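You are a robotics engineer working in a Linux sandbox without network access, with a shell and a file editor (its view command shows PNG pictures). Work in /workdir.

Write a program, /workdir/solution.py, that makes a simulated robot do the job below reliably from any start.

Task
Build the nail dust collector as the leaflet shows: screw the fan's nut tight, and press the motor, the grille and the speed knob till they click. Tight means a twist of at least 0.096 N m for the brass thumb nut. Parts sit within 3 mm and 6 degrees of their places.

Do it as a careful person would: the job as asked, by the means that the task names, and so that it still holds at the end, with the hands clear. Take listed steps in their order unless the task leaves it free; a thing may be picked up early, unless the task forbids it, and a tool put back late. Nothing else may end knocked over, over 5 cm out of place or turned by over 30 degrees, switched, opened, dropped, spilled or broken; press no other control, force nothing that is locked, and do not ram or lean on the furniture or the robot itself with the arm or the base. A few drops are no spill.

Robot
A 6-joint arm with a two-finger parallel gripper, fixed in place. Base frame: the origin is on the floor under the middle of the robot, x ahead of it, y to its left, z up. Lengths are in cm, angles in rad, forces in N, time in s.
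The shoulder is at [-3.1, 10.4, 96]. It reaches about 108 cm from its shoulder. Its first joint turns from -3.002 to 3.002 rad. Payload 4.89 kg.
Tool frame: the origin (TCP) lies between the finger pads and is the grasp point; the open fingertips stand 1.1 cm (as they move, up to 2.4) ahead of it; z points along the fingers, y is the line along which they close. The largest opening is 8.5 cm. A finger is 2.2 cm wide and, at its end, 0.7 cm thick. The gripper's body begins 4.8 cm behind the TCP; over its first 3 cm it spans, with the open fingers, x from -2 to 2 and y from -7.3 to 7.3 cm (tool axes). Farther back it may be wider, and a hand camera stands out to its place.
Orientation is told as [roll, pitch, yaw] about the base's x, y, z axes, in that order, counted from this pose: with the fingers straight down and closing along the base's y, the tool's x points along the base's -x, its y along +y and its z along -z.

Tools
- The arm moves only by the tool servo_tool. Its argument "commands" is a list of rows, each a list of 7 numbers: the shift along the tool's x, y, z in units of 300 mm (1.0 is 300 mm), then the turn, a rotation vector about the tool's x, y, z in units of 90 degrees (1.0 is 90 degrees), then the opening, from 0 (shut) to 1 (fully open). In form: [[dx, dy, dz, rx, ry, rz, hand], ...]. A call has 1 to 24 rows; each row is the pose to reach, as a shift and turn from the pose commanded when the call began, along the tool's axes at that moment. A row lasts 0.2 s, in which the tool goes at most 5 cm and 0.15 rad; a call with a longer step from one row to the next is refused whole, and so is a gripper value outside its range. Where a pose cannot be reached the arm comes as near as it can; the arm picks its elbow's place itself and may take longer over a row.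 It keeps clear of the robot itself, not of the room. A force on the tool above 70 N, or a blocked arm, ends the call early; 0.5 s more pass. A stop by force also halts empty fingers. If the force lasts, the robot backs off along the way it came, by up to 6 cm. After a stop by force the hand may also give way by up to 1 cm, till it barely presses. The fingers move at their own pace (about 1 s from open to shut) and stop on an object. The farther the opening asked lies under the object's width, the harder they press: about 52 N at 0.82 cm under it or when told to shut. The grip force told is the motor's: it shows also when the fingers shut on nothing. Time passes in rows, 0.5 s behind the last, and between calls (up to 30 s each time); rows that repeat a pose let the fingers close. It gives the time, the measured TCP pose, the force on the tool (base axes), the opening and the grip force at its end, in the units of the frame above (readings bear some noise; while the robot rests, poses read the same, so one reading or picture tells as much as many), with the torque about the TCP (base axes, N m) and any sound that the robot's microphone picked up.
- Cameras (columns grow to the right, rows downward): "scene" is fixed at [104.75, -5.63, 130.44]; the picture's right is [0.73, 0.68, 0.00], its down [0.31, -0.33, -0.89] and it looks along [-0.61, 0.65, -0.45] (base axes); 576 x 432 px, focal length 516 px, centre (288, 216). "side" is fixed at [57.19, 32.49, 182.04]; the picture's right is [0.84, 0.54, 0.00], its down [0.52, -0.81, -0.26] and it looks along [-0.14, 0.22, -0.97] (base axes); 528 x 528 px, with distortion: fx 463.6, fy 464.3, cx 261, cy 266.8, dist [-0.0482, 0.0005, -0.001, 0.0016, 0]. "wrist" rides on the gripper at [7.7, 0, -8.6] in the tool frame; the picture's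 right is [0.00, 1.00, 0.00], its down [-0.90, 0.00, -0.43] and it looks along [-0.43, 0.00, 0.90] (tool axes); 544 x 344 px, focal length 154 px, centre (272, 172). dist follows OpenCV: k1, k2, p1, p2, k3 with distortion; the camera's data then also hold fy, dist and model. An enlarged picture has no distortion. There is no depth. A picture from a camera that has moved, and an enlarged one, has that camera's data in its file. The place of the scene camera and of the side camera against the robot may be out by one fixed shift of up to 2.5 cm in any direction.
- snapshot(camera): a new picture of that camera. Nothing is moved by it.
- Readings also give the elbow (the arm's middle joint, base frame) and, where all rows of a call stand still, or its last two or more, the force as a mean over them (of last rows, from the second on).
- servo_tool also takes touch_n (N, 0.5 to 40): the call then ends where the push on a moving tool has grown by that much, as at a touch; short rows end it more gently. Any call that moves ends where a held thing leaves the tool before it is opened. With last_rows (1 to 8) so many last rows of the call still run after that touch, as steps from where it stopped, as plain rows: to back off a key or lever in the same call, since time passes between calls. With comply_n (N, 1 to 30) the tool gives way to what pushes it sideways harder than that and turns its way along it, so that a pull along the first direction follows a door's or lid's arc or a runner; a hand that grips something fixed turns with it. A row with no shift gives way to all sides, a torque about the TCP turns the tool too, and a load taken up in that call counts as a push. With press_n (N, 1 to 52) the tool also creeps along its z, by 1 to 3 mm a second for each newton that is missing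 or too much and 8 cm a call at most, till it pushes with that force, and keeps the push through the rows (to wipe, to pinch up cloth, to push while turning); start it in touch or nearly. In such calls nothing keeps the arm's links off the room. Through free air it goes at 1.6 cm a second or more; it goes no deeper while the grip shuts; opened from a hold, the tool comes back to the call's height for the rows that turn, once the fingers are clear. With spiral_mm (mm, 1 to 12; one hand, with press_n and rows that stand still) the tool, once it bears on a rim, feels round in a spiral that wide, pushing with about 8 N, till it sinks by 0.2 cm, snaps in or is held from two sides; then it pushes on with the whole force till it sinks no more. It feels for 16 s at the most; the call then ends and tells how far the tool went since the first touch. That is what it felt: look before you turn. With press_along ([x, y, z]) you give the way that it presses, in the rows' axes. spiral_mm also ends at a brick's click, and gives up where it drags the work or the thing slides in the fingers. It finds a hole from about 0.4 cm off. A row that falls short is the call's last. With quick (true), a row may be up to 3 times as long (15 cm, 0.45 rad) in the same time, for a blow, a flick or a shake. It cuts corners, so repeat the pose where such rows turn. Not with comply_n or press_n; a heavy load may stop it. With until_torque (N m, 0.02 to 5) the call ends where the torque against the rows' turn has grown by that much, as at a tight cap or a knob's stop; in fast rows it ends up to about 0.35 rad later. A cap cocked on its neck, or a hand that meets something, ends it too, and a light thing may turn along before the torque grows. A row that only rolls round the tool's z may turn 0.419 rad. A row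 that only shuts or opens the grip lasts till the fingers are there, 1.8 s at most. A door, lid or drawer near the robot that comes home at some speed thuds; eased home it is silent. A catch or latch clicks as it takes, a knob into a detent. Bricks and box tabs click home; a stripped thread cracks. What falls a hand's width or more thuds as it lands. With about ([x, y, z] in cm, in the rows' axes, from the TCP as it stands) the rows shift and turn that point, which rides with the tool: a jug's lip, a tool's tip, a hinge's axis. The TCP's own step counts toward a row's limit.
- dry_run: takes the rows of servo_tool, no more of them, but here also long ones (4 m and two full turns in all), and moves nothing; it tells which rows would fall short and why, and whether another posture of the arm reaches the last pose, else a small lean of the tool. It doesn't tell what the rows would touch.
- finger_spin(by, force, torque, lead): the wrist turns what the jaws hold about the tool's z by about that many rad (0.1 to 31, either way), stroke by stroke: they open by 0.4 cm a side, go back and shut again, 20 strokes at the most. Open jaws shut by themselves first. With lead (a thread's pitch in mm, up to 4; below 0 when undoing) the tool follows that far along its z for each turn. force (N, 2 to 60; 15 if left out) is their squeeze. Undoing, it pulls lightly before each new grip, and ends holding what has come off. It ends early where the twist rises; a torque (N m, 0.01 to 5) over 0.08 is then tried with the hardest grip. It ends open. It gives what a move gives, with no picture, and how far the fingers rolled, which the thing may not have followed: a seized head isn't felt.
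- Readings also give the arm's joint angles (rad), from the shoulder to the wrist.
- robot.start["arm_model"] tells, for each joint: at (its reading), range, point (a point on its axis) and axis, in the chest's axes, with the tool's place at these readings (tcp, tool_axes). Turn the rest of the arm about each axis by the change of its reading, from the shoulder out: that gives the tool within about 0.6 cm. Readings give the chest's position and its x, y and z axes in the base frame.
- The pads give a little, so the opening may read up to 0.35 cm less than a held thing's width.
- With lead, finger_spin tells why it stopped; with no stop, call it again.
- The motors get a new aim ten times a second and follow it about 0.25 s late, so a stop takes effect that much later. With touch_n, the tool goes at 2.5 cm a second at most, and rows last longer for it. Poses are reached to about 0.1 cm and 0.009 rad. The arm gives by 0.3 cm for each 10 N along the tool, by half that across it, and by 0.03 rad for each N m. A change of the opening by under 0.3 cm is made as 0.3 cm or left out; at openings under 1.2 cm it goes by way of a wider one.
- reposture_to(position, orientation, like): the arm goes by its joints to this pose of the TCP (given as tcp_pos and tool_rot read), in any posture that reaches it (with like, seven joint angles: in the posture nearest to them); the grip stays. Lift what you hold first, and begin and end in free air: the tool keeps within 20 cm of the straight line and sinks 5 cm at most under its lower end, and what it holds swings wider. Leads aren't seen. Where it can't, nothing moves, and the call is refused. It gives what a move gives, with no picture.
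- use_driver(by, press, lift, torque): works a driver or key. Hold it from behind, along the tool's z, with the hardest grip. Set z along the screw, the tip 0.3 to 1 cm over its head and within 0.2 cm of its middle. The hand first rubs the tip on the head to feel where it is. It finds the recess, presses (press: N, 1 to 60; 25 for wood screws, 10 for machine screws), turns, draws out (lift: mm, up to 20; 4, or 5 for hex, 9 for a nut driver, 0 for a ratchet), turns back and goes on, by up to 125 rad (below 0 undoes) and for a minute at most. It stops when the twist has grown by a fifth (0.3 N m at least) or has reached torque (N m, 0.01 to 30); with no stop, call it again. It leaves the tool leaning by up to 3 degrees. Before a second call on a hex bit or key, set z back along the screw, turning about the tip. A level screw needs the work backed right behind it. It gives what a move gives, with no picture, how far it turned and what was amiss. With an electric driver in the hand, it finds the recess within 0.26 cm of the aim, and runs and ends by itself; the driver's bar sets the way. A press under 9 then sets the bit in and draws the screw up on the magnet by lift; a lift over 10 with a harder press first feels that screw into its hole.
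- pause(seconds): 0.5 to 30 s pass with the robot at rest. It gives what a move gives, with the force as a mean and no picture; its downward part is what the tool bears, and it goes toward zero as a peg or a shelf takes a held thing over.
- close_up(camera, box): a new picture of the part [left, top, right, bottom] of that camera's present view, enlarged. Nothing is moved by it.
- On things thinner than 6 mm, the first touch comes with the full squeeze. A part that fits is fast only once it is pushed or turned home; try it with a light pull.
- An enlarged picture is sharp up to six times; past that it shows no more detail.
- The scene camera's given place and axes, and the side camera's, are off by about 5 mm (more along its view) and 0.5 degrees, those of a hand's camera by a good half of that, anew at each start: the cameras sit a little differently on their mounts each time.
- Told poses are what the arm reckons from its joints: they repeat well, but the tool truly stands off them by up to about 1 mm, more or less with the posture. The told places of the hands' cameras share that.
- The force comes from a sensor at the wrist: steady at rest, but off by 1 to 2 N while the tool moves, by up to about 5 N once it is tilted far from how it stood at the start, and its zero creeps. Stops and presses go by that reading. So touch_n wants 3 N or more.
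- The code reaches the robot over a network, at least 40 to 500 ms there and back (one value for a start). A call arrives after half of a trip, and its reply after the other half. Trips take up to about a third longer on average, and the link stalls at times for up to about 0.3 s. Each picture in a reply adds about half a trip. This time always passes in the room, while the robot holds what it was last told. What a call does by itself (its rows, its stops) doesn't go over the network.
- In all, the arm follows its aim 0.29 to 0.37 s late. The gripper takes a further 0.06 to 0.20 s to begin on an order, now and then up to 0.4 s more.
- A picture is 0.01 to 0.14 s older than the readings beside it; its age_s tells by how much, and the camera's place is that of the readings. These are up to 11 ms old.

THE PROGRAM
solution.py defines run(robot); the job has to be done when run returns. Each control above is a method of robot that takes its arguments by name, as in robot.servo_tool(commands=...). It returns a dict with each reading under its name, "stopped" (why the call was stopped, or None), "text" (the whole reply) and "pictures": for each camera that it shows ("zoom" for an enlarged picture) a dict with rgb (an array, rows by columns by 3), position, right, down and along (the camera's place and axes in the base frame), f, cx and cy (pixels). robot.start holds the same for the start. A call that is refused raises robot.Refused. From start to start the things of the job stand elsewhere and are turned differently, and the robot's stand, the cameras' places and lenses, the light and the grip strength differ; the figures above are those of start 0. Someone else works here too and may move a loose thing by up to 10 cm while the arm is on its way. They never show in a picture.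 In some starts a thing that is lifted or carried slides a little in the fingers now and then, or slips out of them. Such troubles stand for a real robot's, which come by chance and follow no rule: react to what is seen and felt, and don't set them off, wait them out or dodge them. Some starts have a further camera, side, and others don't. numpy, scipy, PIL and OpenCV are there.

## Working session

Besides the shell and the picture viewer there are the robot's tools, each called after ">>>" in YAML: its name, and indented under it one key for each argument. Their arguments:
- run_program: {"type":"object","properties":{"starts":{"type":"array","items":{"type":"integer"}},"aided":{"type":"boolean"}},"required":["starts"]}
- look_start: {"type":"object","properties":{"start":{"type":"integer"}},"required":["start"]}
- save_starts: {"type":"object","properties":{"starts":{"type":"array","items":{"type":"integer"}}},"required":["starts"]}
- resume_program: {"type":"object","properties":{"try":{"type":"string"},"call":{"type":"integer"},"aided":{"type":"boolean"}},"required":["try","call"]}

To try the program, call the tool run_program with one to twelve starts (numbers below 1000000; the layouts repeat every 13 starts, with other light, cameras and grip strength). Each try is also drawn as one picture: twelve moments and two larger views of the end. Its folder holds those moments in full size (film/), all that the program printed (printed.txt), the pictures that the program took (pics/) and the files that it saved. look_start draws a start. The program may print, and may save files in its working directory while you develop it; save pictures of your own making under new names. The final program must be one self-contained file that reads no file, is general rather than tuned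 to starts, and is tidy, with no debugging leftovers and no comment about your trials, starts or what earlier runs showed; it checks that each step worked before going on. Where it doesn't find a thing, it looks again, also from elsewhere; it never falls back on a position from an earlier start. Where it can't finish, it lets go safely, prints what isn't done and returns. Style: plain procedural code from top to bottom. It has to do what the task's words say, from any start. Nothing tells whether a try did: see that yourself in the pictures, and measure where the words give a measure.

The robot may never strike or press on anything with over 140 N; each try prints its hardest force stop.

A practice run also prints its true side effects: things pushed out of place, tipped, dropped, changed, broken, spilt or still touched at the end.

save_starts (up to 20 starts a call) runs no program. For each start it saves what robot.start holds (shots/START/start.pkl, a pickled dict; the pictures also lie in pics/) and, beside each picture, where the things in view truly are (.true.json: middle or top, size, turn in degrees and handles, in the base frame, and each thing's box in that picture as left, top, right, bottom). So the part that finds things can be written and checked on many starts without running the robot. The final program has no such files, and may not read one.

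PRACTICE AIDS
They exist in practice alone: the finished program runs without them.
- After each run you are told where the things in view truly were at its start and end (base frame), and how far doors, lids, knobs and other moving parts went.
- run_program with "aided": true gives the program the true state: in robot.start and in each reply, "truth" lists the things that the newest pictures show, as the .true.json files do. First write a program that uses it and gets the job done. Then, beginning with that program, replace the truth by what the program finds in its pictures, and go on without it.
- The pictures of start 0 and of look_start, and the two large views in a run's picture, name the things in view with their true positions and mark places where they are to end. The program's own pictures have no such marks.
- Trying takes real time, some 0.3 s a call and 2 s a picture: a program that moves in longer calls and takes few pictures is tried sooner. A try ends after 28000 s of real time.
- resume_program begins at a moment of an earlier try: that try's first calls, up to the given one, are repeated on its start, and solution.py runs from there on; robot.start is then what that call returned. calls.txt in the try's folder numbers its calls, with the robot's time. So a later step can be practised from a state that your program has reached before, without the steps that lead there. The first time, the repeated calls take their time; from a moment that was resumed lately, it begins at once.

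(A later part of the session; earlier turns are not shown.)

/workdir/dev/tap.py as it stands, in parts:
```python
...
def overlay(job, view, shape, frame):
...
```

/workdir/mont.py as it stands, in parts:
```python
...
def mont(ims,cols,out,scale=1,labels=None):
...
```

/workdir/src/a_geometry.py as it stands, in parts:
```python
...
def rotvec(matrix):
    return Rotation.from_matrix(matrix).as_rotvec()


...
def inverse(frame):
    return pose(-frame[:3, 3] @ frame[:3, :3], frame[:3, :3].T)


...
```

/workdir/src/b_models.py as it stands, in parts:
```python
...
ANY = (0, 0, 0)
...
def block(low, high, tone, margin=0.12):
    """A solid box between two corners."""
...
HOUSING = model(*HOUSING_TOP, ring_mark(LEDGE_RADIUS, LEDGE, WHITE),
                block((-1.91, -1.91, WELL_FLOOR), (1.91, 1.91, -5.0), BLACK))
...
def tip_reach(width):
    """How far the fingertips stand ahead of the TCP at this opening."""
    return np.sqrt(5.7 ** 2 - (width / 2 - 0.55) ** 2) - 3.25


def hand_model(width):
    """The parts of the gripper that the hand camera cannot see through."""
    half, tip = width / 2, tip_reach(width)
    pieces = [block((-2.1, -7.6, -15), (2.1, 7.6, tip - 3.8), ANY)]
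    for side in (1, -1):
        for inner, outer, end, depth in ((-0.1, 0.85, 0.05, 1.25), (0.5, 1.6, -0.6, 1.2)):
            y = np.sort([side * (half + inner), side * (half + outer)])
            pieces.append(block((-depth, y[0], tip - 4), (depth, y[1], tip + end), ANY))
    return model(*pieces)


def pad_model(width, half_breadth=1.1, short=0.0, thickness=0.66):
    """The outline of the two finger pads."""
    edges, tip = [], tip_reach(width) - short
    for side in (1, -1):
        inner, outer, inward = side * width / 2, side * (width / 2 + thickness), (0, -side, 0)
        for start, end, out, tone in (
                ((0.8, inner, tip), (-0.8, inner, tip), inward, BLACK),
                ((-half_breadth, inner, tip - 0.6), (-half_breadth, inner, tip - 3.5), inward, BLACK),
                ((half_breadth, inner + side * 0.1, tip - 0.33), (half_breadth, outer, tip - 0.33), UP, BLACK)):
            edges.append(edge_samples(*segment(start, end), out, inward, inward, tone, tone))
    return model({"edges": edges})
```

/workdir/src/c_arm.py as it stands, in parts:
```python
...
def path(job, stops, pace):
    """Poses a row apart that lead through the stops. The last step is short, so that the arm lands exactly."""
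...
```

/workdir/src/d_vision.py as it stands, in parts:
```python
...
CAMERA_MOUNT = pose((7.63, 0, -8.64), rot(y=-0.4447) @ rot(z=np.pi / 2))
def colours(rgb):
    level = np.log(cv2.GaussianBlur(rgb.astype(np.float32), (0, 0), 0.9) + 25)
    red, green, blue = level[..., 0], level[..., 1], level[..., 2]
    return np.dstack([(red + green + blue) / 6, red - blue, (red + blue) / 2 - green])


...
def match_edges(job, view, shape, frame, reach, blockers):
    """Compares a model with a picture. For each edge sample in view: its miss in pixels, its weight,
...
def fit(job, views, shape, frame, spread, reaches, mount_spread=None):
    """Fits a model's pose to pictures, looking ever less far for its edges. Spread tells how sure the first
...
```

```bash
cd /workdir && cat src/c_arm.py src/d_vision.py
```

```text
# ---------------------------------------------------------------- moving the arm

FULL_OPENING = 8.5


def arm_lengths(arm_model, chest):
    """The arm's measures, from the axes of its joints."""
    points = np.array(arm_model["point"] + [arm_model["tcp"]]) + chest
    sideways = np.array(arm_model["axis"][1])
    spans = [points[j] - points[i] for i, j in ((1, 3), (3, 4), (5, 6))]
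    upper, fore, wrist = (length(span - sideways * (span @ sideways)) for span in spans)
    hand = abs((points[7] - points[5]) @ np.array(arm_model["tool_axes"][2]))
    return {"base": points[0], "upper": upper, "fore": fore, "hand": hand,
            "wrist": abs(spans[2] @ np.array(arm_model["axis"][5])),
            "offset": (points[5] - points[0]) @ sideways}


def posture(job, tool):
    """How the arm stands at a tool pose: spare reach, the turn of the last joint, points of the wrist."""
    arm = job["arm"]
    wrist = tool[:3, 3] - arm["hand"] * tool[:3, 2]
    span = wrist - arm["base"]
    bearing = np.arctan2(span[1], span[0]) - np.arcsin(min(1, arm["offset"] / np.hypot(*span[:2])))
    sideways = heading(bearing + np.pi / 2)
    across = np.cross(tool[:3, 2], sideways)
    outward = unit(across)
    knuckle = wrist - arm["wrist"] * outward
    fore_end = knuckle - arm["offset"] * sideways
    roll = np.arctan2(tool[:3, 1] @ outward, -tool[:3, 0] @ outward)
    return {"spare": arm["upper"] + arm["fore"] - length(fore_end - arm["base"]), "roll": roll,
            "bearing": bearing, "bend": length(across), "links": np.array([wrist, knuckle, fore_end])}


def reachable(job, tool, spare=0.8):
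    stance = posture(job, tool)
    return stance["spare"] > spare and abs(stance["roll"]) < 2.75 and stance["bend"] > 0.45


def bearing_of(job, point):
    """The direction from the robot to a point."""
    span = point[:2] - job["arm"]["base"][:2]
    return np.arctan2(span[1], span[0])


def within_reach(job, tool, spare=1.0):
    """The pose, drawn in toward the robot as far as the arm's length requires."""
    inward = -heading(bearing_of(job, tool[:3, 3]))
    for _ in range(60):
        if posture(job, tool)["spare"] > spare:
            break
        tool = shifted(tool, inward)
    return tool


def record(job, reply):
    """Keeps what a reply tells about the hand and what was heard."""
    job["tool"] = pose(reply["tcp_pos"], Rotation.from_euler("xyz", reply["tool_rot"]).as_matrix() @ FINGERS_DOWN)
    job["width"] = reply["gripper_width"]
    job["force"] = np.array(reply.get("mean force", reply["ft_force"]), float)
    job["clicks"] += sum("click" in line for line in reply["text"].splitlines() if line.startswith("sound"))
    return reply


def send(job, poses, **options):
    """Leads the tool through poses, reckoned from where it stands, with the opening in job["grip"]."""
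    back = inverse(job["tool"])
    rows = []
    for step in poses:
        step = back @ step
        row = [*step[:3, 3] / 30, *rotvec(step[:3, :3]) / (np.pi / 2), min(1, job["grip"] / FULL_OPENING)]
        rows.append([float(value) for value in row])
    return record(job, job["robot"].servo_tool(commands=rows, **options))


def attitude(job, tool):
    """The tool's tilt and its yaw, counted so that the last joint stays within its range."""
    tilt = tilt_to(-tool[:3, 2])
    level = rot(*-tilt) @ tool[:3, :3] @ FINGERS_DOWN
    bearing = posture(job, tool)["bearing"]
    return np.array([tilt[0], tilt[1], bearing + wrap(np.arctan2(level[1, 0], level[0, 0]) - bearing)])


def path(job, stops, pace):
    """Poses a row apart that lead through the stops. The last step is short, so that the arm lands exactly."""
    poses, start = [], job["tool"]
    for stop in stops:
        first, last = attitude(job, start), attitude(job, stop)
        way, turn = length(stop[:3, 3] - start[:3, 3]), length(last[:2] - first[:2]) + abs(last[2] - first[2])
        count = max(1, int(np.ceil(max(way / pace, turn / 0.135))))
        shares = list(np.arange(1, count + 1) / count)
        ending = 1 / max(way / 0.35, turn / 0.03, 1)
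        if stop is stops[-1] and ending < 0.6 / count:
            shares.insert(-1, 1 - ending)
        for share in shares:
            tilt_x, tilt_y, yaw = first + share * (last - first)
            poses.append(pose(start[:3, 3] + share * (stop[:3, 3] - start[:3, 3]),
                              rot(tilt_x, tilt_y) @ rot(z=yaw) @ FINGERS_DOWN))
        start = stop
    return poses


def move(job, *stops, pace=3.5, **options):
    """Moves in straight lines through the stops. Tells whether it got there without being stopped."""
    poses = path(job, stops, pace)
    while poses:
        batch, poses = poses[:18], poses[18:]
        if len(poses) < 3:
            batch, poses = batch + poses, []
        if send(job, batch, **options)["stopped"]:
            return False
    return True


def set_grip(job, width):
    job["grip"] = width
    return send(job, [job["tool"]] * 3)


# ---------------------------------------------------------------- pictures and edge fitting

CAMERA_MOUNT = pose((7.63, 0, -8.64), rot(y=-0.4447) @ rot(z=np.pi / 2))


def colours(rgb):
    level = np.log(cv2.GaussianBlur(rgb.astype(np.float32), (0, 0), 0.9) + 25)
    red, green, blue = level[..., 0], level[..., 1], level[..., 2]
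    return np.dstack([(red + green + blue) / 6, red - blue, (red + blue) / 2 - green])


def view_of(picture):
    axes = np.array([picture["right"], picture["down"], picture["along"]]).T
    return {"camera": pose(picture["position"], Rotation.from_matrix(axes).as_matrix()), "f": picture["f"],
            "centre": np.array([picture["cx"], picture["cy"]]) - 0.5,
            "rgb": picture["rgb"], "colours": colours(picture["rgb"])}


def camera_of(job, view):
    return view["tool"] @ job["mount"] if "tool" in view else view["camera"]


def project(job, view, points):
    seen = into(camera_of(job, view), points)
    return view["centre"] + view["f"] * seen[..., :2] / np.maximum(seen[..., 2:], 1e-3)


def sight_lines(job, view, pixels):
    flat = (np.asarray(pixels, float) - view["centre"]) / view["f"]
    return np.concatenate([flat, np.ones_like(flat[..., :1])], -1) @ camera_of(job, view)[:3, :3].T


def photo(job, points):
    """A picture from the hand camera, enlarged so that it just holds the points."""
    lens = job["robot"].start["pictures"]["wrist"]
    size = np.array(lens["rgb"].shape[1::-1])
    whole = {"tool": job["tool"], "f": lens["f"], "centre": np.array([lens["cx"], lens["cy"]])}
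    pixels = np.clip(project(job, whole, points), 0, size)
    half = size * np.clip((np.ptp(pixels, axis=0) / size).max(), 1 / 5.9, 1) / 2
    middle = np.clip((pixels.min(0) + pixels.max(0)) / 2, half, size - half)
    box = [int(round(value)) for value in (*(middle - half), *(middle + half))]
    view = view_of(job["robot"].close_up(camera="wrist", box=box)["pictures"]["zoom"])
    view["tool"] = pose(job["tool"][:3, 3], view["camera"][:3, :3] @ CAMERA_MOUNT[:3, :3].T)
    view["width"] = job["width"]
    view["blockers"] = [(view["tool"], hand_model(job["width"]))]
    return view


def around(centre, radius, height=0.0):
    """Points that enclose an upright cylinder."""
    rim = circle(radius, 0)[0] + centre
    return np.vstack([rim, rim + height * UP])


def slab_span(starts, ways, low, high):
    """Where lines enter and leave the space between two bounds."""
    ways = np.where(np.abs(ways) < 1e-9, 1e-9, ways)
    first, second = (low - starts) / ways, (high - starts) / ways
    return np.minimum(first, second), np.maximum(first, second)


def hidden(shape, points, eye, skin=0.02):
    """Which points the solids of a model hide from the eye."""
    ways, result = eye - points, np.zeros(len(points), bool)
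    for low, high in shape["blocks"]:
        enter, leave = slab_span(points, ways, low + skin, high - skin)
        result |= np.maximum(enter.max(1), 0) < np.minimum(leave.min(1), 1)
    for radius, low, high, centre, _ in shape["drums"]:
        enter, leave = slab_span(points[:, 2], ways[:, 2], low + skin, high - skin)
        off, flat = points[:, :2] - centre, ways[:, :2]
        a, b = (flat ** 2).sum(1) + 1e-12, (off * flat).sum(1)
        root = np.sqrt(np.maximum(b * b - a * ((off ** 2).sum(1) - (radius - skin) ** 2), 0))
        result |= np.maximum(np.maximum(enter, (-b - root) / a), 0) < np.minimum(np.minimum(leave, (root - b) / a), 1)
    return result


def hidden_by_housing(housing, points, eye):
    points, eye = into(housing, points), into(housing, eye)
    outside = hidden({"blocks": [HOUSING_BOX], "drums": []}, points, eye, 0.1)
    inside = np.zeros(len(points), bool)
    for z, radius in ((0, WELL_RADIUS - 0.15), (LEDGE, LEDGE_RADIUS - 0.1)):
        share = (z - points[:, 2:]) / np.maximum(eye[2] - points[:, 2:], 1e-6)
        inside |= (points[:, 2] < z - 0.2) & (length((points + share * (eye - points))[:, :2]) > radius)
    return np.where(length(points[:, :2]) < WELL_RADIUS, inside, outside)


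def visible_edges(shape, eye):
    """Place, direction, way out and tone of the edge samples that face the eye, in the model's frame."""
    edges = shape["edges"]
    facing_a = ((eye - edges[:, :3]) * edges[:, 9:12]).sum(1) > 0
    facing_b = ((eye - edges[:, :3]) * edges[:, 12:15]).sum(1) > 0
    tones = np.where((facing_a & facing_b)[:, None], edges[:, 18:], edges[:, 15:18])
    rows = [np.hstack([edges[:, :9], tones])[facing_a | facing_b]]
    for radius, low, high, centre, tone in shape["drums"]:
        toward = eye[:2] - centre
        spread = np.arccos(min(1, radius / max(length(toward), 1e-6)))
        heights = np.linspace(low, high, int(4 + 2.5 * (high - low)))[1:-1]
        for side in (1, -1):
            out = heading(np.arctan2(toward[1], toward[0]) + side * spread)
            flank = np.tile([*(centre + radius * out[:2]), 0, *UP, *out, *tone], (len(heights), 1))
            flank[:, 2] = heights
            rows.append(flank)
    rows = np.vstack(rows)
    return rows[~hidden(shape, rows[:, :3], eye)]


def find_edges(view, pixels, normals, tones, reach):
    """Looks along the normals for the edge of each tone. Gives how far off it lies and how strong it is."""
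    step = max(1.0, reach / 12)
    offsets = np.arange(-np.ceil(reach / step) - 2, np.ceil(reach / step) + 3) * step
    profile = 0
    for aside in (-1.5, 0, 1.5):
        spots = (pixels + aside * normals[:, ::-1] * (1, -1))[:, None] + offsets[:, None] * normals[:, None]
        profile = profile + cv2.remap(view["colours"], spots.astype(np.float32), None, cv2.INTER_LINEAR,
                                      borderMode=cv2.BORDER_REPLICATE) / 3
    change = (profile[:, 2:] - profile[:, :-2]) / 2
    strength = np.where(tones.any(1)[:, None], np.maximum((change * tones[:, None]).sum(2), 0), length(change))
    inner, offsets = strength[:, 1:-1], offsets[2:-2]
    peaks = (inner >= strength[:, :-2]) & (inner > strength[:, 2:])
    merit = np.where(peaks, np.sqrt(inner), 0) * np.exp(-(offsets / reach) ** 2)
    row, best = np.arange(len(pixels)), merit.argmax(1)
    before, top, after = strength[row, best], strength[row, best + 1], strength[row, best + 2]
    fraction = np.clip(0.5 * (before - after) / np.minimum(before - 2 * top + after, -1e-9), -0.5, 0.5)
    return offsets[best] + step * fraction, np.where(merit.max(1) > 0, top, 0)


def match_edges(job, view, shape, frame, reach, blockers):
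    """Compares a model with a picture. For each edge sample in view: its miss in pixels, its weight,
    and how it moves with the model's pose and with the camera's."""
    camera = camera_of(job, view)
    eye = camera[:3, 3]
    edges = visible_edges(shape, into(frame, eye))
    points = out_of(frame, edges[:, :3])
    pixels = project(job, view, points)
    keep = ((pixels > 3) & (pixels < np.array(view["rgb"].shape[1::-1]) - 4)).all(1)
    for other_frame, other in blockers:
        keep &= ~hidden(other, into(other_frame, points), into(other_frame, eye))
    if "housing" in job:
        keep &= ~hidden_by_housing(frame if shape is HOUSING else job["housing"], points, eye)
    if keep.sum() < 4:
        return np.zeros(0), np.zeros(0), np.zeros((0, 12))
    edges, points, pixels = edges[keep], points[keep], pixels[keep]
    seen = into(camera, points)
    turn = frame[:3, :3].T @ camera[:3, :3]
    planes = np.cross(seen, edges[:, 3:6] @ turn)
    planes *= np.sign((planes * (edges[:, 6:9] @ turn)).sum(1) + 1e-12)[:, None]
    planes /= np.maximum(length(planes[:, :2]), 1e-9)[:, None]
    scale = view["f"] / seen[:, 2:]
    reach = max(2.5, reach * scale.mean())
    miss, strength = find_edges(view, pixels, planes[:, :2], edges[:, 9:], reach)
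    weight = np.clip(strength / 0.012 - 0.5, 0, 1) / (1 + (miss / max(0.8, reach / 4)) ** 2)
    slope = planes * scale
    in_base = slope @ camera[:3, :3].T
    return miss, weight, np.hstack([in_base, np.cross(points - frame[:3, 3], in_base), -slope, np.cross(slope, seen)])


def fit(job, views, shape, frame, spread, reaches, mount_spread=None):
    """Fits a model's pose to pictures, looking ever less far for its edges. Spread tells how sure the first
    guess is (shifts and turns along the base's axes). With mount_spread, the camera's mount is fitted too.
    Gives the pose and the share of the edges that were found where they belong."""
    sureness = 1 / np.maximum(np.r_[spread, mount_spread or [0] * 6], 1e-6) ** 2
    total, quality = np.zeros(12), 0.0
    for reach in reaches:
        normal, pull, found = np.diag(sureness), -sureness * total, []
        for view in views:
            miss, weight, slopes = match_edges(job, view, shape, frame, reach, view["blockers"])
            found.append((weight > 0.1) * np.exp(-(miss / 2) ** 2))
            matches = [(miss, weight, slopes)]
            if mount_spread:
                miss, weight, slopes = match_edges(job, view, pad_model(view["width"]), view["tool"], reach, [])
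                matches.append((miss, weight, slopes * np.repeat([0, 1], 6)))
            for miss, weight, slopes in matches:
                weight = weight * 30 / (30 + len(miss))
                normal, pull = normal + slopes.T @ (slopes * weight[:, None]), pull + slopes.T @ (miss * weight)
        step = np.linalg.solve(normal, pull)
        total += step
        frame = pose(frame[:3, 3] + step[:3], rot(*step[3:6]) @ frame[:3, :3])
        if mount_spread:
            job["mount"] = job["mount"] @ pose(step[6:9], rot(*step[9:]))
        found = np.concatenate(found)
        quality = found.sum() / max(len(found), 20)
    return frame, quality
```

```bash
cd /workdir && cat dev/tap.py dev/x_cal.py && cat mont.py
```

```text
# ================= DEV ONLY =================
import pickle as _pk, time as _tm
np.set_printoptions(precision=3, suppress=True, linewidth=200)
LOG = []
_send, _photo, _fit = send, photo, fit
VERBOSE = True
def short(reply):
    skip = ('time','tcp_pos','tool_rot','ft_force','torque','gripper_width','grasp_force','joint','elbow','chest','mean force')
    return ' | '.join(l for l in reply['text'].splitlines() if not l.startswith(skip))
def tell(job, reply, what):
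    job['truth'] = reply.get('truth', job.get('truth'))
    if VERBOSE or reply['stopped'] or short(reply):
        print(f"  [{job['robot'].n}] t={reply['time']:.0f} {what} p={job['tool'][:3,3]} F={job['force']} w={job['width']} gf={reply['grasp_force']} {reply['stopped'] or ''} {short(reply)}")
def send(job, poses, **o):
    r = _send(job, poses, **o)
    e = job['tool'][:3,3]-poses[-1][:3,3]; a = rotvec(job['tool'][:3,:3]@poses[-1][:3,:3].T)
    tell(job, r, f"servo{len(poses)} {o or ''} e={np.round(e,2)} a={length(a):.3f}")
    return r
def photo(job, points):
    v = _photo(job, points)
    v['n'] = job['robot'].n
    v['truth'] = job['robot'].truth
    LOG.append({k: x for k, x in v.items() if k != 'colours'})
    return v
class Tap:
    def __init__(s, robot): s.r = robot; s.n = 0; s.start = robot.start; s.Refused = robot.Refused; s.truth = robot.start.get('truth')
    def __getattr__(s, k):
        f = getattr(s.r, k)
        def g(**kw):
            s.n += 1
            out = f(**kw)
            if out.get('truth'): s.truth = out['truth']
            return out
        return g
def overlay(job, view, shape, frame):
    im = view['rgb'].copy(); eye = camera_of(job, view)[:3,3]
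    P = out_of(frame, visible_edges(shape, into(frame, eye))[:,:3]); keep = np.ones(len(P), bool)
    if shape['blocks'] or shape['drums']:
        for f, o in view['blockers']: keep &= ~hidden(o, into(f, P), into(f, eye))
    if 'housing' in job: keep &= ~hidden_by_housing(job['housing'], P, eye)
    for u in project(job, view, P[keep]):
        if abs(u).max() < 3000: cv2.circle(im, tuple(np.round(u*16).astype(int).tolist()), 16, (255,0,0), -1, cv2.LINE_AA, 4)
    return im
def dump(extra=None):
    _pk.dump(dict(views=LOG, extra=extra), open('log.pkl', 'wb'))
def new_job(robot):
    job = {'robot': Tap(robot), 'clicks': 0, 'grip': 8.5, 'mount': CAMERA_MOUNT.copy()}
    job['arm'] = arm_lengths(robot.start['arm_model'], robot.start['chest position'])
    record(job, robot.start)
    return job
def true_of(job, word):
    return next((t for t in job['robot'].truth if word in t['name']), None)
def run(robot):
    job = new_job(robot); print(job['arm'])
    st = posture(job, job['tool']); print(st, robot.start['joint angles'])
    p = np.array(true_of(job,'wrist pad')['centre'])
    move(job, within_reach(job, pose([47,55,104], rot(z=1.57)@FINGERS_DOWN)))
    photo(job, around([47,60,75],40))
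    H = pose(np.array(true_of(job,'housing')['centre'])+[0,2.1,2.6]); c = H[:3,3]
    b = posture(job, pose(c, FINGERS_DOWN))['bearing']
    for h, yaws in ((4.5,(-1.6,0,1.6)),(11,(1.6,0,-1.6))):
        for y in yaws:
            move(job, pose(c+h*UP, rot(z=b+y)@FINGERS_DOWN))
            photo(job, np.vstack([around(c,7), out_of(job['tool'],[(0,5.5,-1),(0,-5.5,-1)])]))
    move(job, pose(c+[-4,-8,6], rot(z=b)@FINGERS_DOWN)); photo(job, np.vstack([around(c,7), out_of(job['tool'],[(0,5.5,-1),(0,-5.5,-1)])]))
    touches=[]
    for w in (3.0,):
        job['grip']=w
        move(job, pose(c+[-8.2,-2,4], rot(z=0)@FINGERS_DOWN)); set_grip(job,w)
        move(job, pose(c+[-8.2,-2,1.5], rot(z=0)@FINGERS_DOWN), pace=0.15, touch_n=3)
        record(job, job['robot'].pause(seconds=0.5))
        touches.append((job['tool'][2,3],job['force'][2],job['width'])); print(touches)
        move(job, shifted(job['tool'], 4*UP))
    dump(dict(H=H,touches=touches))
import pickle,cv2,numpy as np,sys
def mont(ims,cols,out,scale=1,labels=None):
    h=max(i.shape[0] for i in ims); w=max(i.shape[1] for i in ims)
    rows=(len(ims)+cols-1)//cols
    M=np.zeros((rows*h,cols*w,3),np.uint8)
    for k,i in enumerate(ims):
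        i=np.ascontiguousarray(i).copy()
        if labels: cv2.putText(i,str(labels[k]),(3,14),0,0.5,(255,255,0),1)
        M[k//cols*h:k//cols*h+i.shape[0],k%cols*w:k%cols*w+i.shape[1]]=i
    if scale!=1: M=cv2.resize(M,None,fx=scale,fy=scale,interpolation=cv2.INTER_CUBIC if scale>1 else cv2.INTER_AREA)
    cv2.imwrite(out,M[:,:,::-1])
if __name__=='__main__':
    L=pickle.load(open(sys.argv[1]+'/log.pkl','rb'))
    idx=eval(sys.argv[2]); idx=[i for i in idx if i<len(L)]
    mont([L[i]['pic']['rgb'] for i in idx],int(sys.argv[3]),'v/a.png',float(sys.argv[4]) if len(sys.argv)>4 else 1,[f"{i} {L[i]['tag']}" for i in idx])
```

View /workdir/start0/pics/000_scene.png

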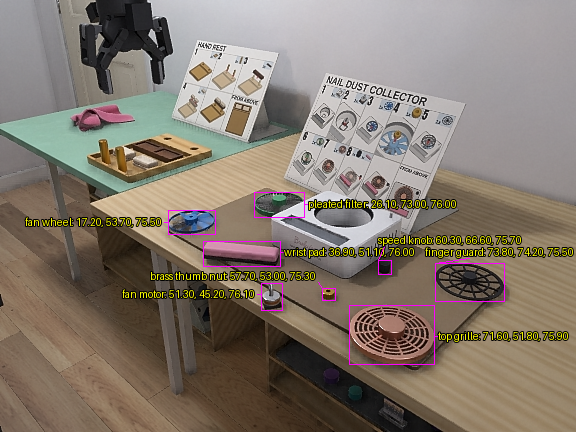

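```bash
cd /workdir && ls runs runs/007_start2 && cat > dev/off.py <<'EOF'
# offline helpers
import pickle,sys,glob
sys.path.insert(0,'/workdir')
src=''.join(open(f).read() for f in sorted(glob.glob('/workdir/src/*.py')))+open('/workdir/dev/tap.py').read()
exec(compile(src,'src','exec'))
from mont import mont
def load(run):
    L=pickle.load(open(f'/workdir/runs/{run}/log.pkl','rb'))
    for v in L['views']: v['colours']=colours(v['rgb'])
    return L['views'],L['extra']
EOF
cat > /tmp/t1.py <<'EOF'
exec(open('/workdir/dev/off.py').read())
V,E=load('007_start2')
job={'mount':CAMERA_MOUNT.copy()}
H=E['H']; job['housing']=H
ims=[overlay(job,v,HOUSING,H) for v in V]
mont(ims,3,'/workdir/v/a.png')
print(H, [v['f'] for v in V])
EOF
python3 /tmp/t1.py
```

```text
runs:
002_start0
003_start2
004_start2
005_start2
006_start2
007_start1
007_start12
007_start2
007_start4
007_start5
007_start7

runs/007_start2:
calls.txt
film
film.png
log.pkl
pics
printed.txt
solution.py
[[ 1.   0.   0.  47. ]
 [ 0.   1.   0.  60.5]
 [ 0.   0.   1.  81. ]
 [ 0.   0.   0.   1. ]] [205.4, 410.9, 410.9, 410.9, 430.9, 434.5, 430.9, 504.8]
```

View /workdir/v/a.png

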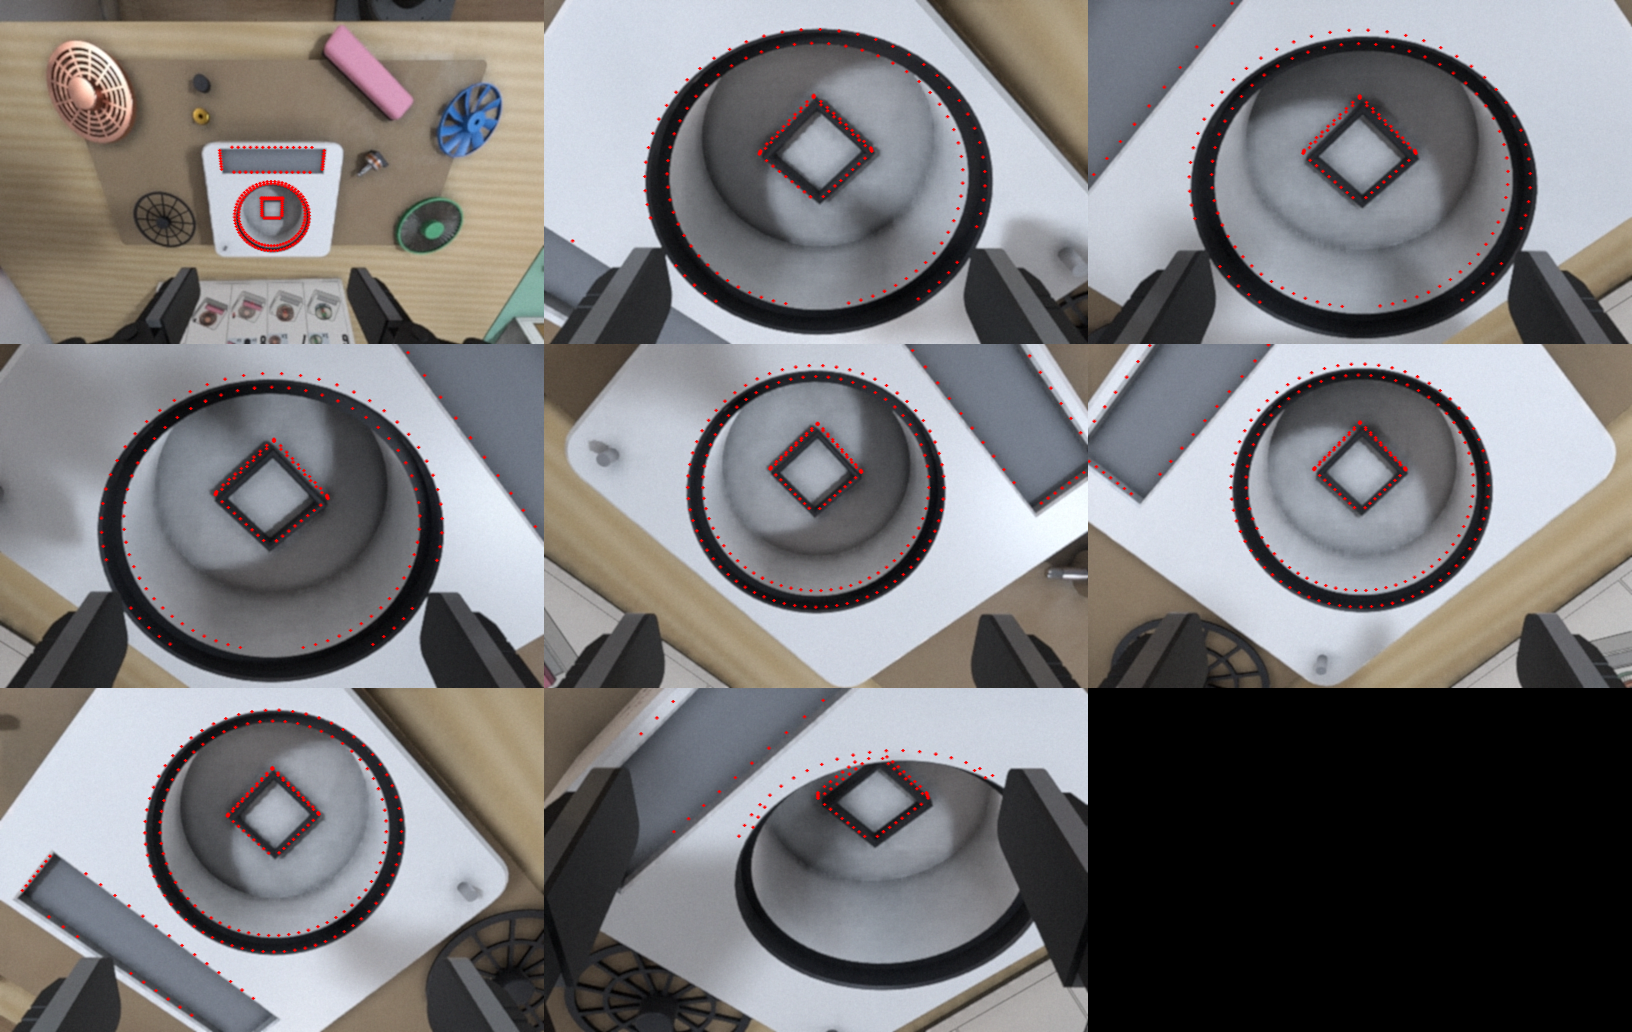

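```bash
cd /workdir && python3 - <<'EOF'
import re
s=open('src/b_models.py').read()
s=s.replace("pieces = [block((-2.1, -7.6, -15), (2.1, 7.6, tip - 3.8), ANY)]","pieces = [block((-2.1, -7.6, -15), (2.1, 7.6, -4.7), ANY)]")
s=s.replace("for inner, outer, end, depth in ((-0.1, 0.85, 0.05, 1.25), (0.5, 1.6, -0.6, 1.2)):","for inner, outer, end, depth in ((-0.1, 0.85, 0.05, 1.25), (0.5, 1.6, -0.6, 1.25), (-0.3, 3.2, -3.6, 1.5)):")
s=s.replace("y[0], tip - 4), (depth","y[0], tip - 8), (depth")
open('src/b_models.py','w').write(s)
EOF
cat > /tmp/t1.py <<'EOF'
exec(open('/workdir/dev/off.py').read())
import time
for st in (1,2,4,5,7,12):
    V,E=load(f'007_start{st}')
    for v in V: v['blockers']=[(v['tool'],hand_model(v['width']))]
    job={'mount':CAMERA_MOUNT.copy()}
    H=E['H']; job['housing']=H
    t=time.time()
    F,q=fit(job,V[1:],HOUSING,H,[.5,.5,.5,1e-3,1e-3,.05],[.6,.5,.4,.3,.2,.15,.1,.07,.05,.05],[.3,.3,.3,.01,.01,.01])
    d=inverse(CAMERA_MOUNT)@job['mount']
    print(st,'dH',F[:3,3]-H[:3,3],rotvec(F[:3,:3]),'q',round(q,2),'mount',job['mount'][:3,3]-CAMERA_MOUNT[:3,3],rotvec(d[:3,:3]),'touch',round(E['touches'][0][0]-tip_reach(E['touches'][0][2])-F[2,3],3),round(time.time()-t,2))
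    if st==2:
        ims=[]
        for v in V[1:]:
            im=overlay(job,v,HOUSING,F); v2=dict(v,rgb=im); j2={k:x for k,x in job.items() if k!='housing'}
            ims.append(overlay(j2,v2,pad_model(v['width']),v['tool']))
        mont([ims[i] for i in (0,1,3,6)],2,'/workdir/v/a.png',1.5)
EOF
python3 /tmp/t1.py
```

```text
1 dH [ 0.03   0.167 -0.172] [-0.     0.    -0.001] q 0.88 mount [-0.249  0.218  0.05 ] [-0.001 -0.001  0.004] touch 0.139 0.13
2 dH [-0.009  0.125 -0.154] [-0.     0.     0.001] q 0.82 mount [-0.049 -0.055  0.349] [ 0.007 -0.    -0.001] touch 0.137 0.13
4 dH [-0.042  0.245 -0.111] [-0.     0.    -0.001] q 0.9 mount [-0.088  0.022 -0.235] [0.003 0.001 0.004] touch 0.125 0.12
5 dH [-0.092  0.193 -0.114] [-0.     0.     0.002] q 0.85 mount [-0.096  0.021  0.015] [ 0.007 -0.004 -0.003] touch 0.155 0.12
7 dH [ 0.038  0.185 -0.141] [-0.     0.    -0.003] q 0.89 mount [ 0.071  0.324 -0.408] [ 0.003  0.003 -0.003] touch 0.128 0.12
12 dH [ 0.03   0.149 -0.149] [ 0.     0.    -0.004] q 0.87 mount [-0.128 -0.049 -0.018] [ 0.003 -0.006 -0.001] touch 0.106 0.12
```

View /workdir/v/a.png

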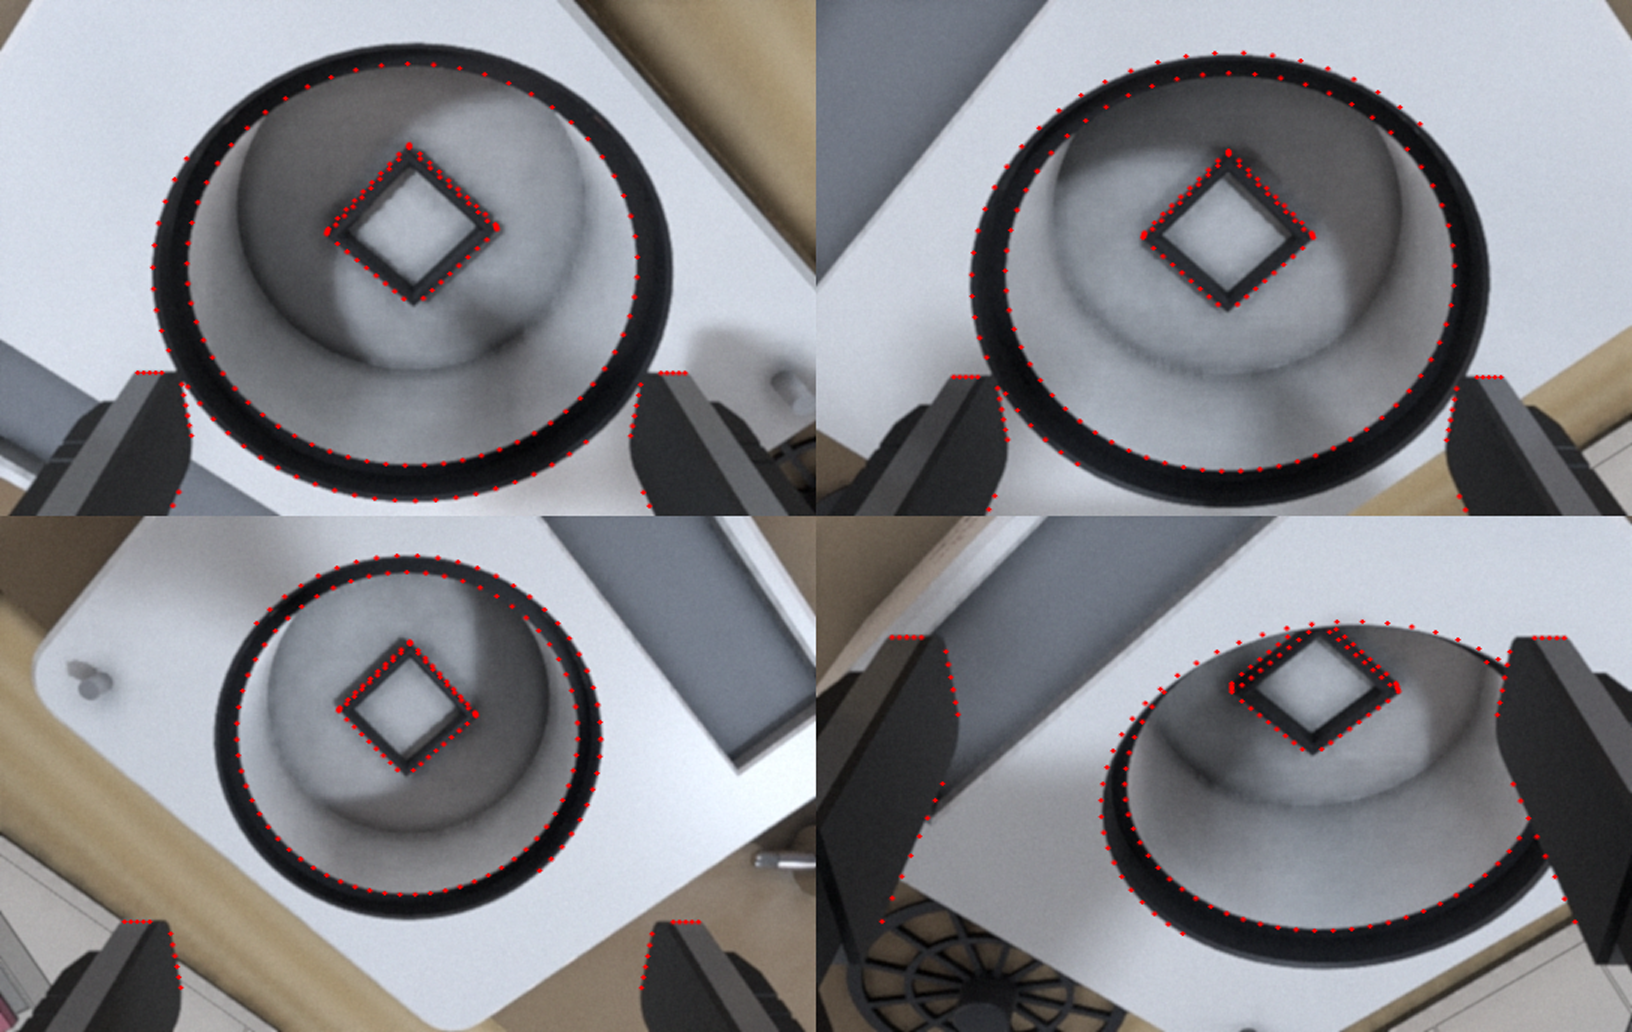

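```bash
cd /workdir && python3 - <<'EOF'
s=open('src/b_models.py').read()
s=s.replace("def pad_model(width, half_breadth=1.1, short=0.0, thickness=0.66):","def pad_model(width, half_breadth=1.1, short=0.14, thickness=0.66):")
open('src/b_models.py','w').write(s)
EOF
cat > /tmp/t2.py <<'EOF'
exec(open('/workdir/dev/off.py').read())
import pickle
S=pickle.load(open('/workdir/shots/0/start.pkl','rb'))
print(S['arm_model']['range'],S['arm_model']['at'])
# pad residuals when mount comes from housing only
_pm=pad_model
for st in (1,2,4,5,7,12):
    V,E=load(f'007_start{st}')
    for v in V: v['blockers']=[(v['tool'],hand_model(v['width']))]
    job={'mount':CAMERA_MOUNT.copy()}
    H=E['H']; job['housing']=H
    F,q=fit(job,V[1:],HOUSING,H,[.5,.5,.5,1e-3,1e-3,.05],[.6,.5,.4,.3,.2,.15,.1,.07,.05,.05],[.3,.3,.3,.01,.01,.01])
    job['housing']=F
    out=[]
    for v in V[1:]:
        m,w,s=match_edges(job,v,HOUSING,F,.07,v['blockers']); out.append(np.sqrt((w*m*m).sum()/w.sum()))
    j2={'mount':job['mount']}
    m,w,s=match_edges(j2,V[2],pad_model(V[2]['width']),V[2]['tool'],.07,[])
    print(st,F[:3,3]-H[:3,3],job['mount'][:3,3]-CAMERA_MOUNT[:3,3],np.round(out,2)); print('   ',np.round(m,1))
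    job={'mount':CAMERA_MOUNT.copy(),'housing':F}
    F2,q=fit(job,[V[i] for i in (1,2,3,5)],HOUSING,H,[.5,.5,.5,1e-3,1e-3,.05],[.6,.5,.4,.3,.2,.15,.1,.07,.05,.05],[.3,.3,.3,.01,.01,.01])
    print('   4 views',F2[:3,3]-F[:3,3],job['mount'][:3,3]-j2['mount'][:3,3])
EOF
python3 /tmp/t2.py; python3 - <<'EOF'
import json
for t in json.load(open('/workdir/shots/0/pics/000_scene.true.json')) if 0 else []: print(t)
EOF
ls shots/0 shots/0/pics; python3 -c "
import json,glob
d=json.load(open(glob.glob('/workdir/shots/0/**/*side.true.json',recursive=True)[0]))
print(json.dumps(d)[:2500])"
```

```text
[[-2.96706, 2.96706], [-1.65806, 1.95477], [0.0, 0.0], [0.03491, 2.86234], [-1.15192, 4.76475], [-2.96706, 2.96706], [-3.05433, 3.05433]] [0.721, -0.17558, 0.0, 1.82352, 1.64777, 1.57202, 0.71733]
1 [ 0.03   0.166 -0.033] [-0.25   0.217 -0.09 ] [0.59 0.6  0.6  0.37 0.42 0.44 0.65]
    [-3.5 -3.3  0.1 -0.3 -0.2 -0.2 -0.4 -0.7 -0.7 -0.7 -0.5  0.   0.   0.  -0.2 -0.6 -0.7 -0.2 -0.2 -0.2 -0.2 -0.9 -0.7 -0.8 -0.6 -0.3 -0.1 -0.1 -0.2 -0.3]
   4 views [-0.001 -0.005  0.01 ] [-0.006  0.001 -0.002]
2 [-0.008  0.125 -0.015] [-0.051 -0.054  0.208] [0.51 0.66 0.55 0.58 0.68 0.71 0.69]
    [ 0.  -0.7 -0.5 -0.5 -0.4 -0.6 -1.  -0.9 -0.3  0.3  0.2  0.2 -0.1 -0.9 -0.2 -0.1 -0.1 -0.3 -0.4 -1.3 -1.2 -0.   0.4  0.5  0.4  0.2]
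   4 views [ 0.009  0.002 -0.005] [-0.004 -0.03   0.004]
4 [-0.042  0.245  0.029] [-0.087  0.022 -0.375] [0.46 0.48 0.49 0.33 0.44 0.46 0.61]
    [-3.  -3.1 -0.3 -0.4 -0.1 -0.1 -0.4 -0.3 -0.7 -0.7 -1.4  0.2  0.2  0.2 -0.  -3.2 -0.5 -0.1 -0.  -0.  -0.1 -0.7 -0.7 -0.7 -0.5 -0.3 -0.2 -0.2 -0.2 -0.3]
   4 views [-0.002 -0.002  0.005] [-0.001 -0.003  0.004]
5 [-0.092  0.193  0.025] [-0.098  0.022 -0.126] [0.56 0.55 0.58 0.56 0.58 0.57 0.74]
    [-3.  -3.5 -0.4 -0.6 -0.4 -0.4 -0.9 -0.9 -0.8 -1.3  0.1  0.2  0.2 -0.  -0.9 -0.2 -0.2 -0.1 -0.2 -0.3 -1.2 -1.2 -1.1 -0.3 -0.1 -0.   0.  -0.1]
   4 views [-0.011  0.003 -0.006] [-0.014 -0.037 -0.004]
7 [ 0.038  0.185 -0.002] [ 0.07   0.323 -0.548] [0.56 0.57 0.56 0.39 0.4  0.52 0.59]
    [-3.  -3.  -3.4 -0.  -0.3 -0.2 -0.7 -0.3 -0.8 -0.8 -1.6 -0.1  0.3  0.2  0.  -3.2 -0.9 -0.2 -0.1 -0.1 -0.1 -0.9 -0.9 -0.8 -0.8 -0.1 -0.   0.  -0.  -0.1]
   4 views [ 0.001 -0.003  0.013] [-0.003  0.008  0.001]
12 [ 0.031  0.149 -0.01 ] [-0.129 -0.049 -0.158] [0.6  0.7  0.65 0.43 0.53 0.55 0.53]
    [-2.   0.2 -0.4 -0.2 -0.2 -0.2 -0.7 -0.8 -0.8 -0.2  0.2  0.3  0.3  0.1 -3.5 -0.9  0.  -0.  -0.  -0.1 -0.8 -0.7 -0.7 -0.4 -0.3 -0.4 -0.3 -0.3]
   4 views [0.006 0.002 0.005] [ 0.001 -0.     0.   ]
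shots/0:
pics
start.pkl

shots/0/pics:
000_scene.json
000_scene.png
000_scene.true.json
000_side.json
000_side.png
000_side.true.json
000_wrist.json
000_wrist.png
000_wrist.true.json
{"time_s": 0.0, "things": [{"name": "fan wheel", "centre": [17.2, 53.7, 75.5], "size": [10.2, 10.1, 1.5], "yaw": 59.0, "tilt": 0, "foot_top_z": [74.8, 76.3], "box": [153, 202, 197, 243]}, {"name": "finger guard", "centre": [73.8, 74.2, 75.5], "size": [11.9, 11.9, 1.5], "yaw": -142.0, "tilt": 0, "foot_top_z": [74.8, 76.3], "box": [397, 251, 449, 301]}, {"name": "pleated filter", "centre": [26.1, 73.0, 76.0], "size": [11.8, 11.8, 2.4], "yaw": -57.0, "tilt": 0, "foot_top_z": [74.8, 77.2], "box": [225, 154, 274, 201]}, {"name": "wrist pad", "centre": [36.9, 51.1, 76.0], "size": [15.0, 3.4, 2.5], "yaw": -148.0, "tilt": 0, "foot_top_z": [74.8, 77.3], "box": [203, 264, 269, 280]}, {"name": "fan motor", "centre": [51.3, 45.2, 76.1], "size": [3.0, 3.0, 4.3], "yaw": -123.0, "tilt": 0, "foot_top_z": [74.0, 78.3], "box": [266, 319, 284, 337]}, {"name": "brass thumb nut", "centre": [57.7, 53.0, 75.3], "size": [2.1, 2.1, 1.1], "yaw": 67.0, "tilt": 0, "foot_top_z": [74.8, 75.9], "box": [312, 309, 323, 319]}, {"name": "top grille", "centre": [71.6, 51.8, 75.9], "size": [12.9, 12.9, 2.2], "yaw": 50.0, "tilt": 0, "foot_top_z": [74.8, 77.0], "box": [338, 323, 399, 383]}, {"name": "speed knob", "centre": [60.3, 66.6, 75.7], "size": [2.0, 2.0, 1.9], "yaw": 88.0, "tilt": 0, "foot_top_z": [74.8, 76.7], "box": [352, 265, 363, 276]}]}
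```

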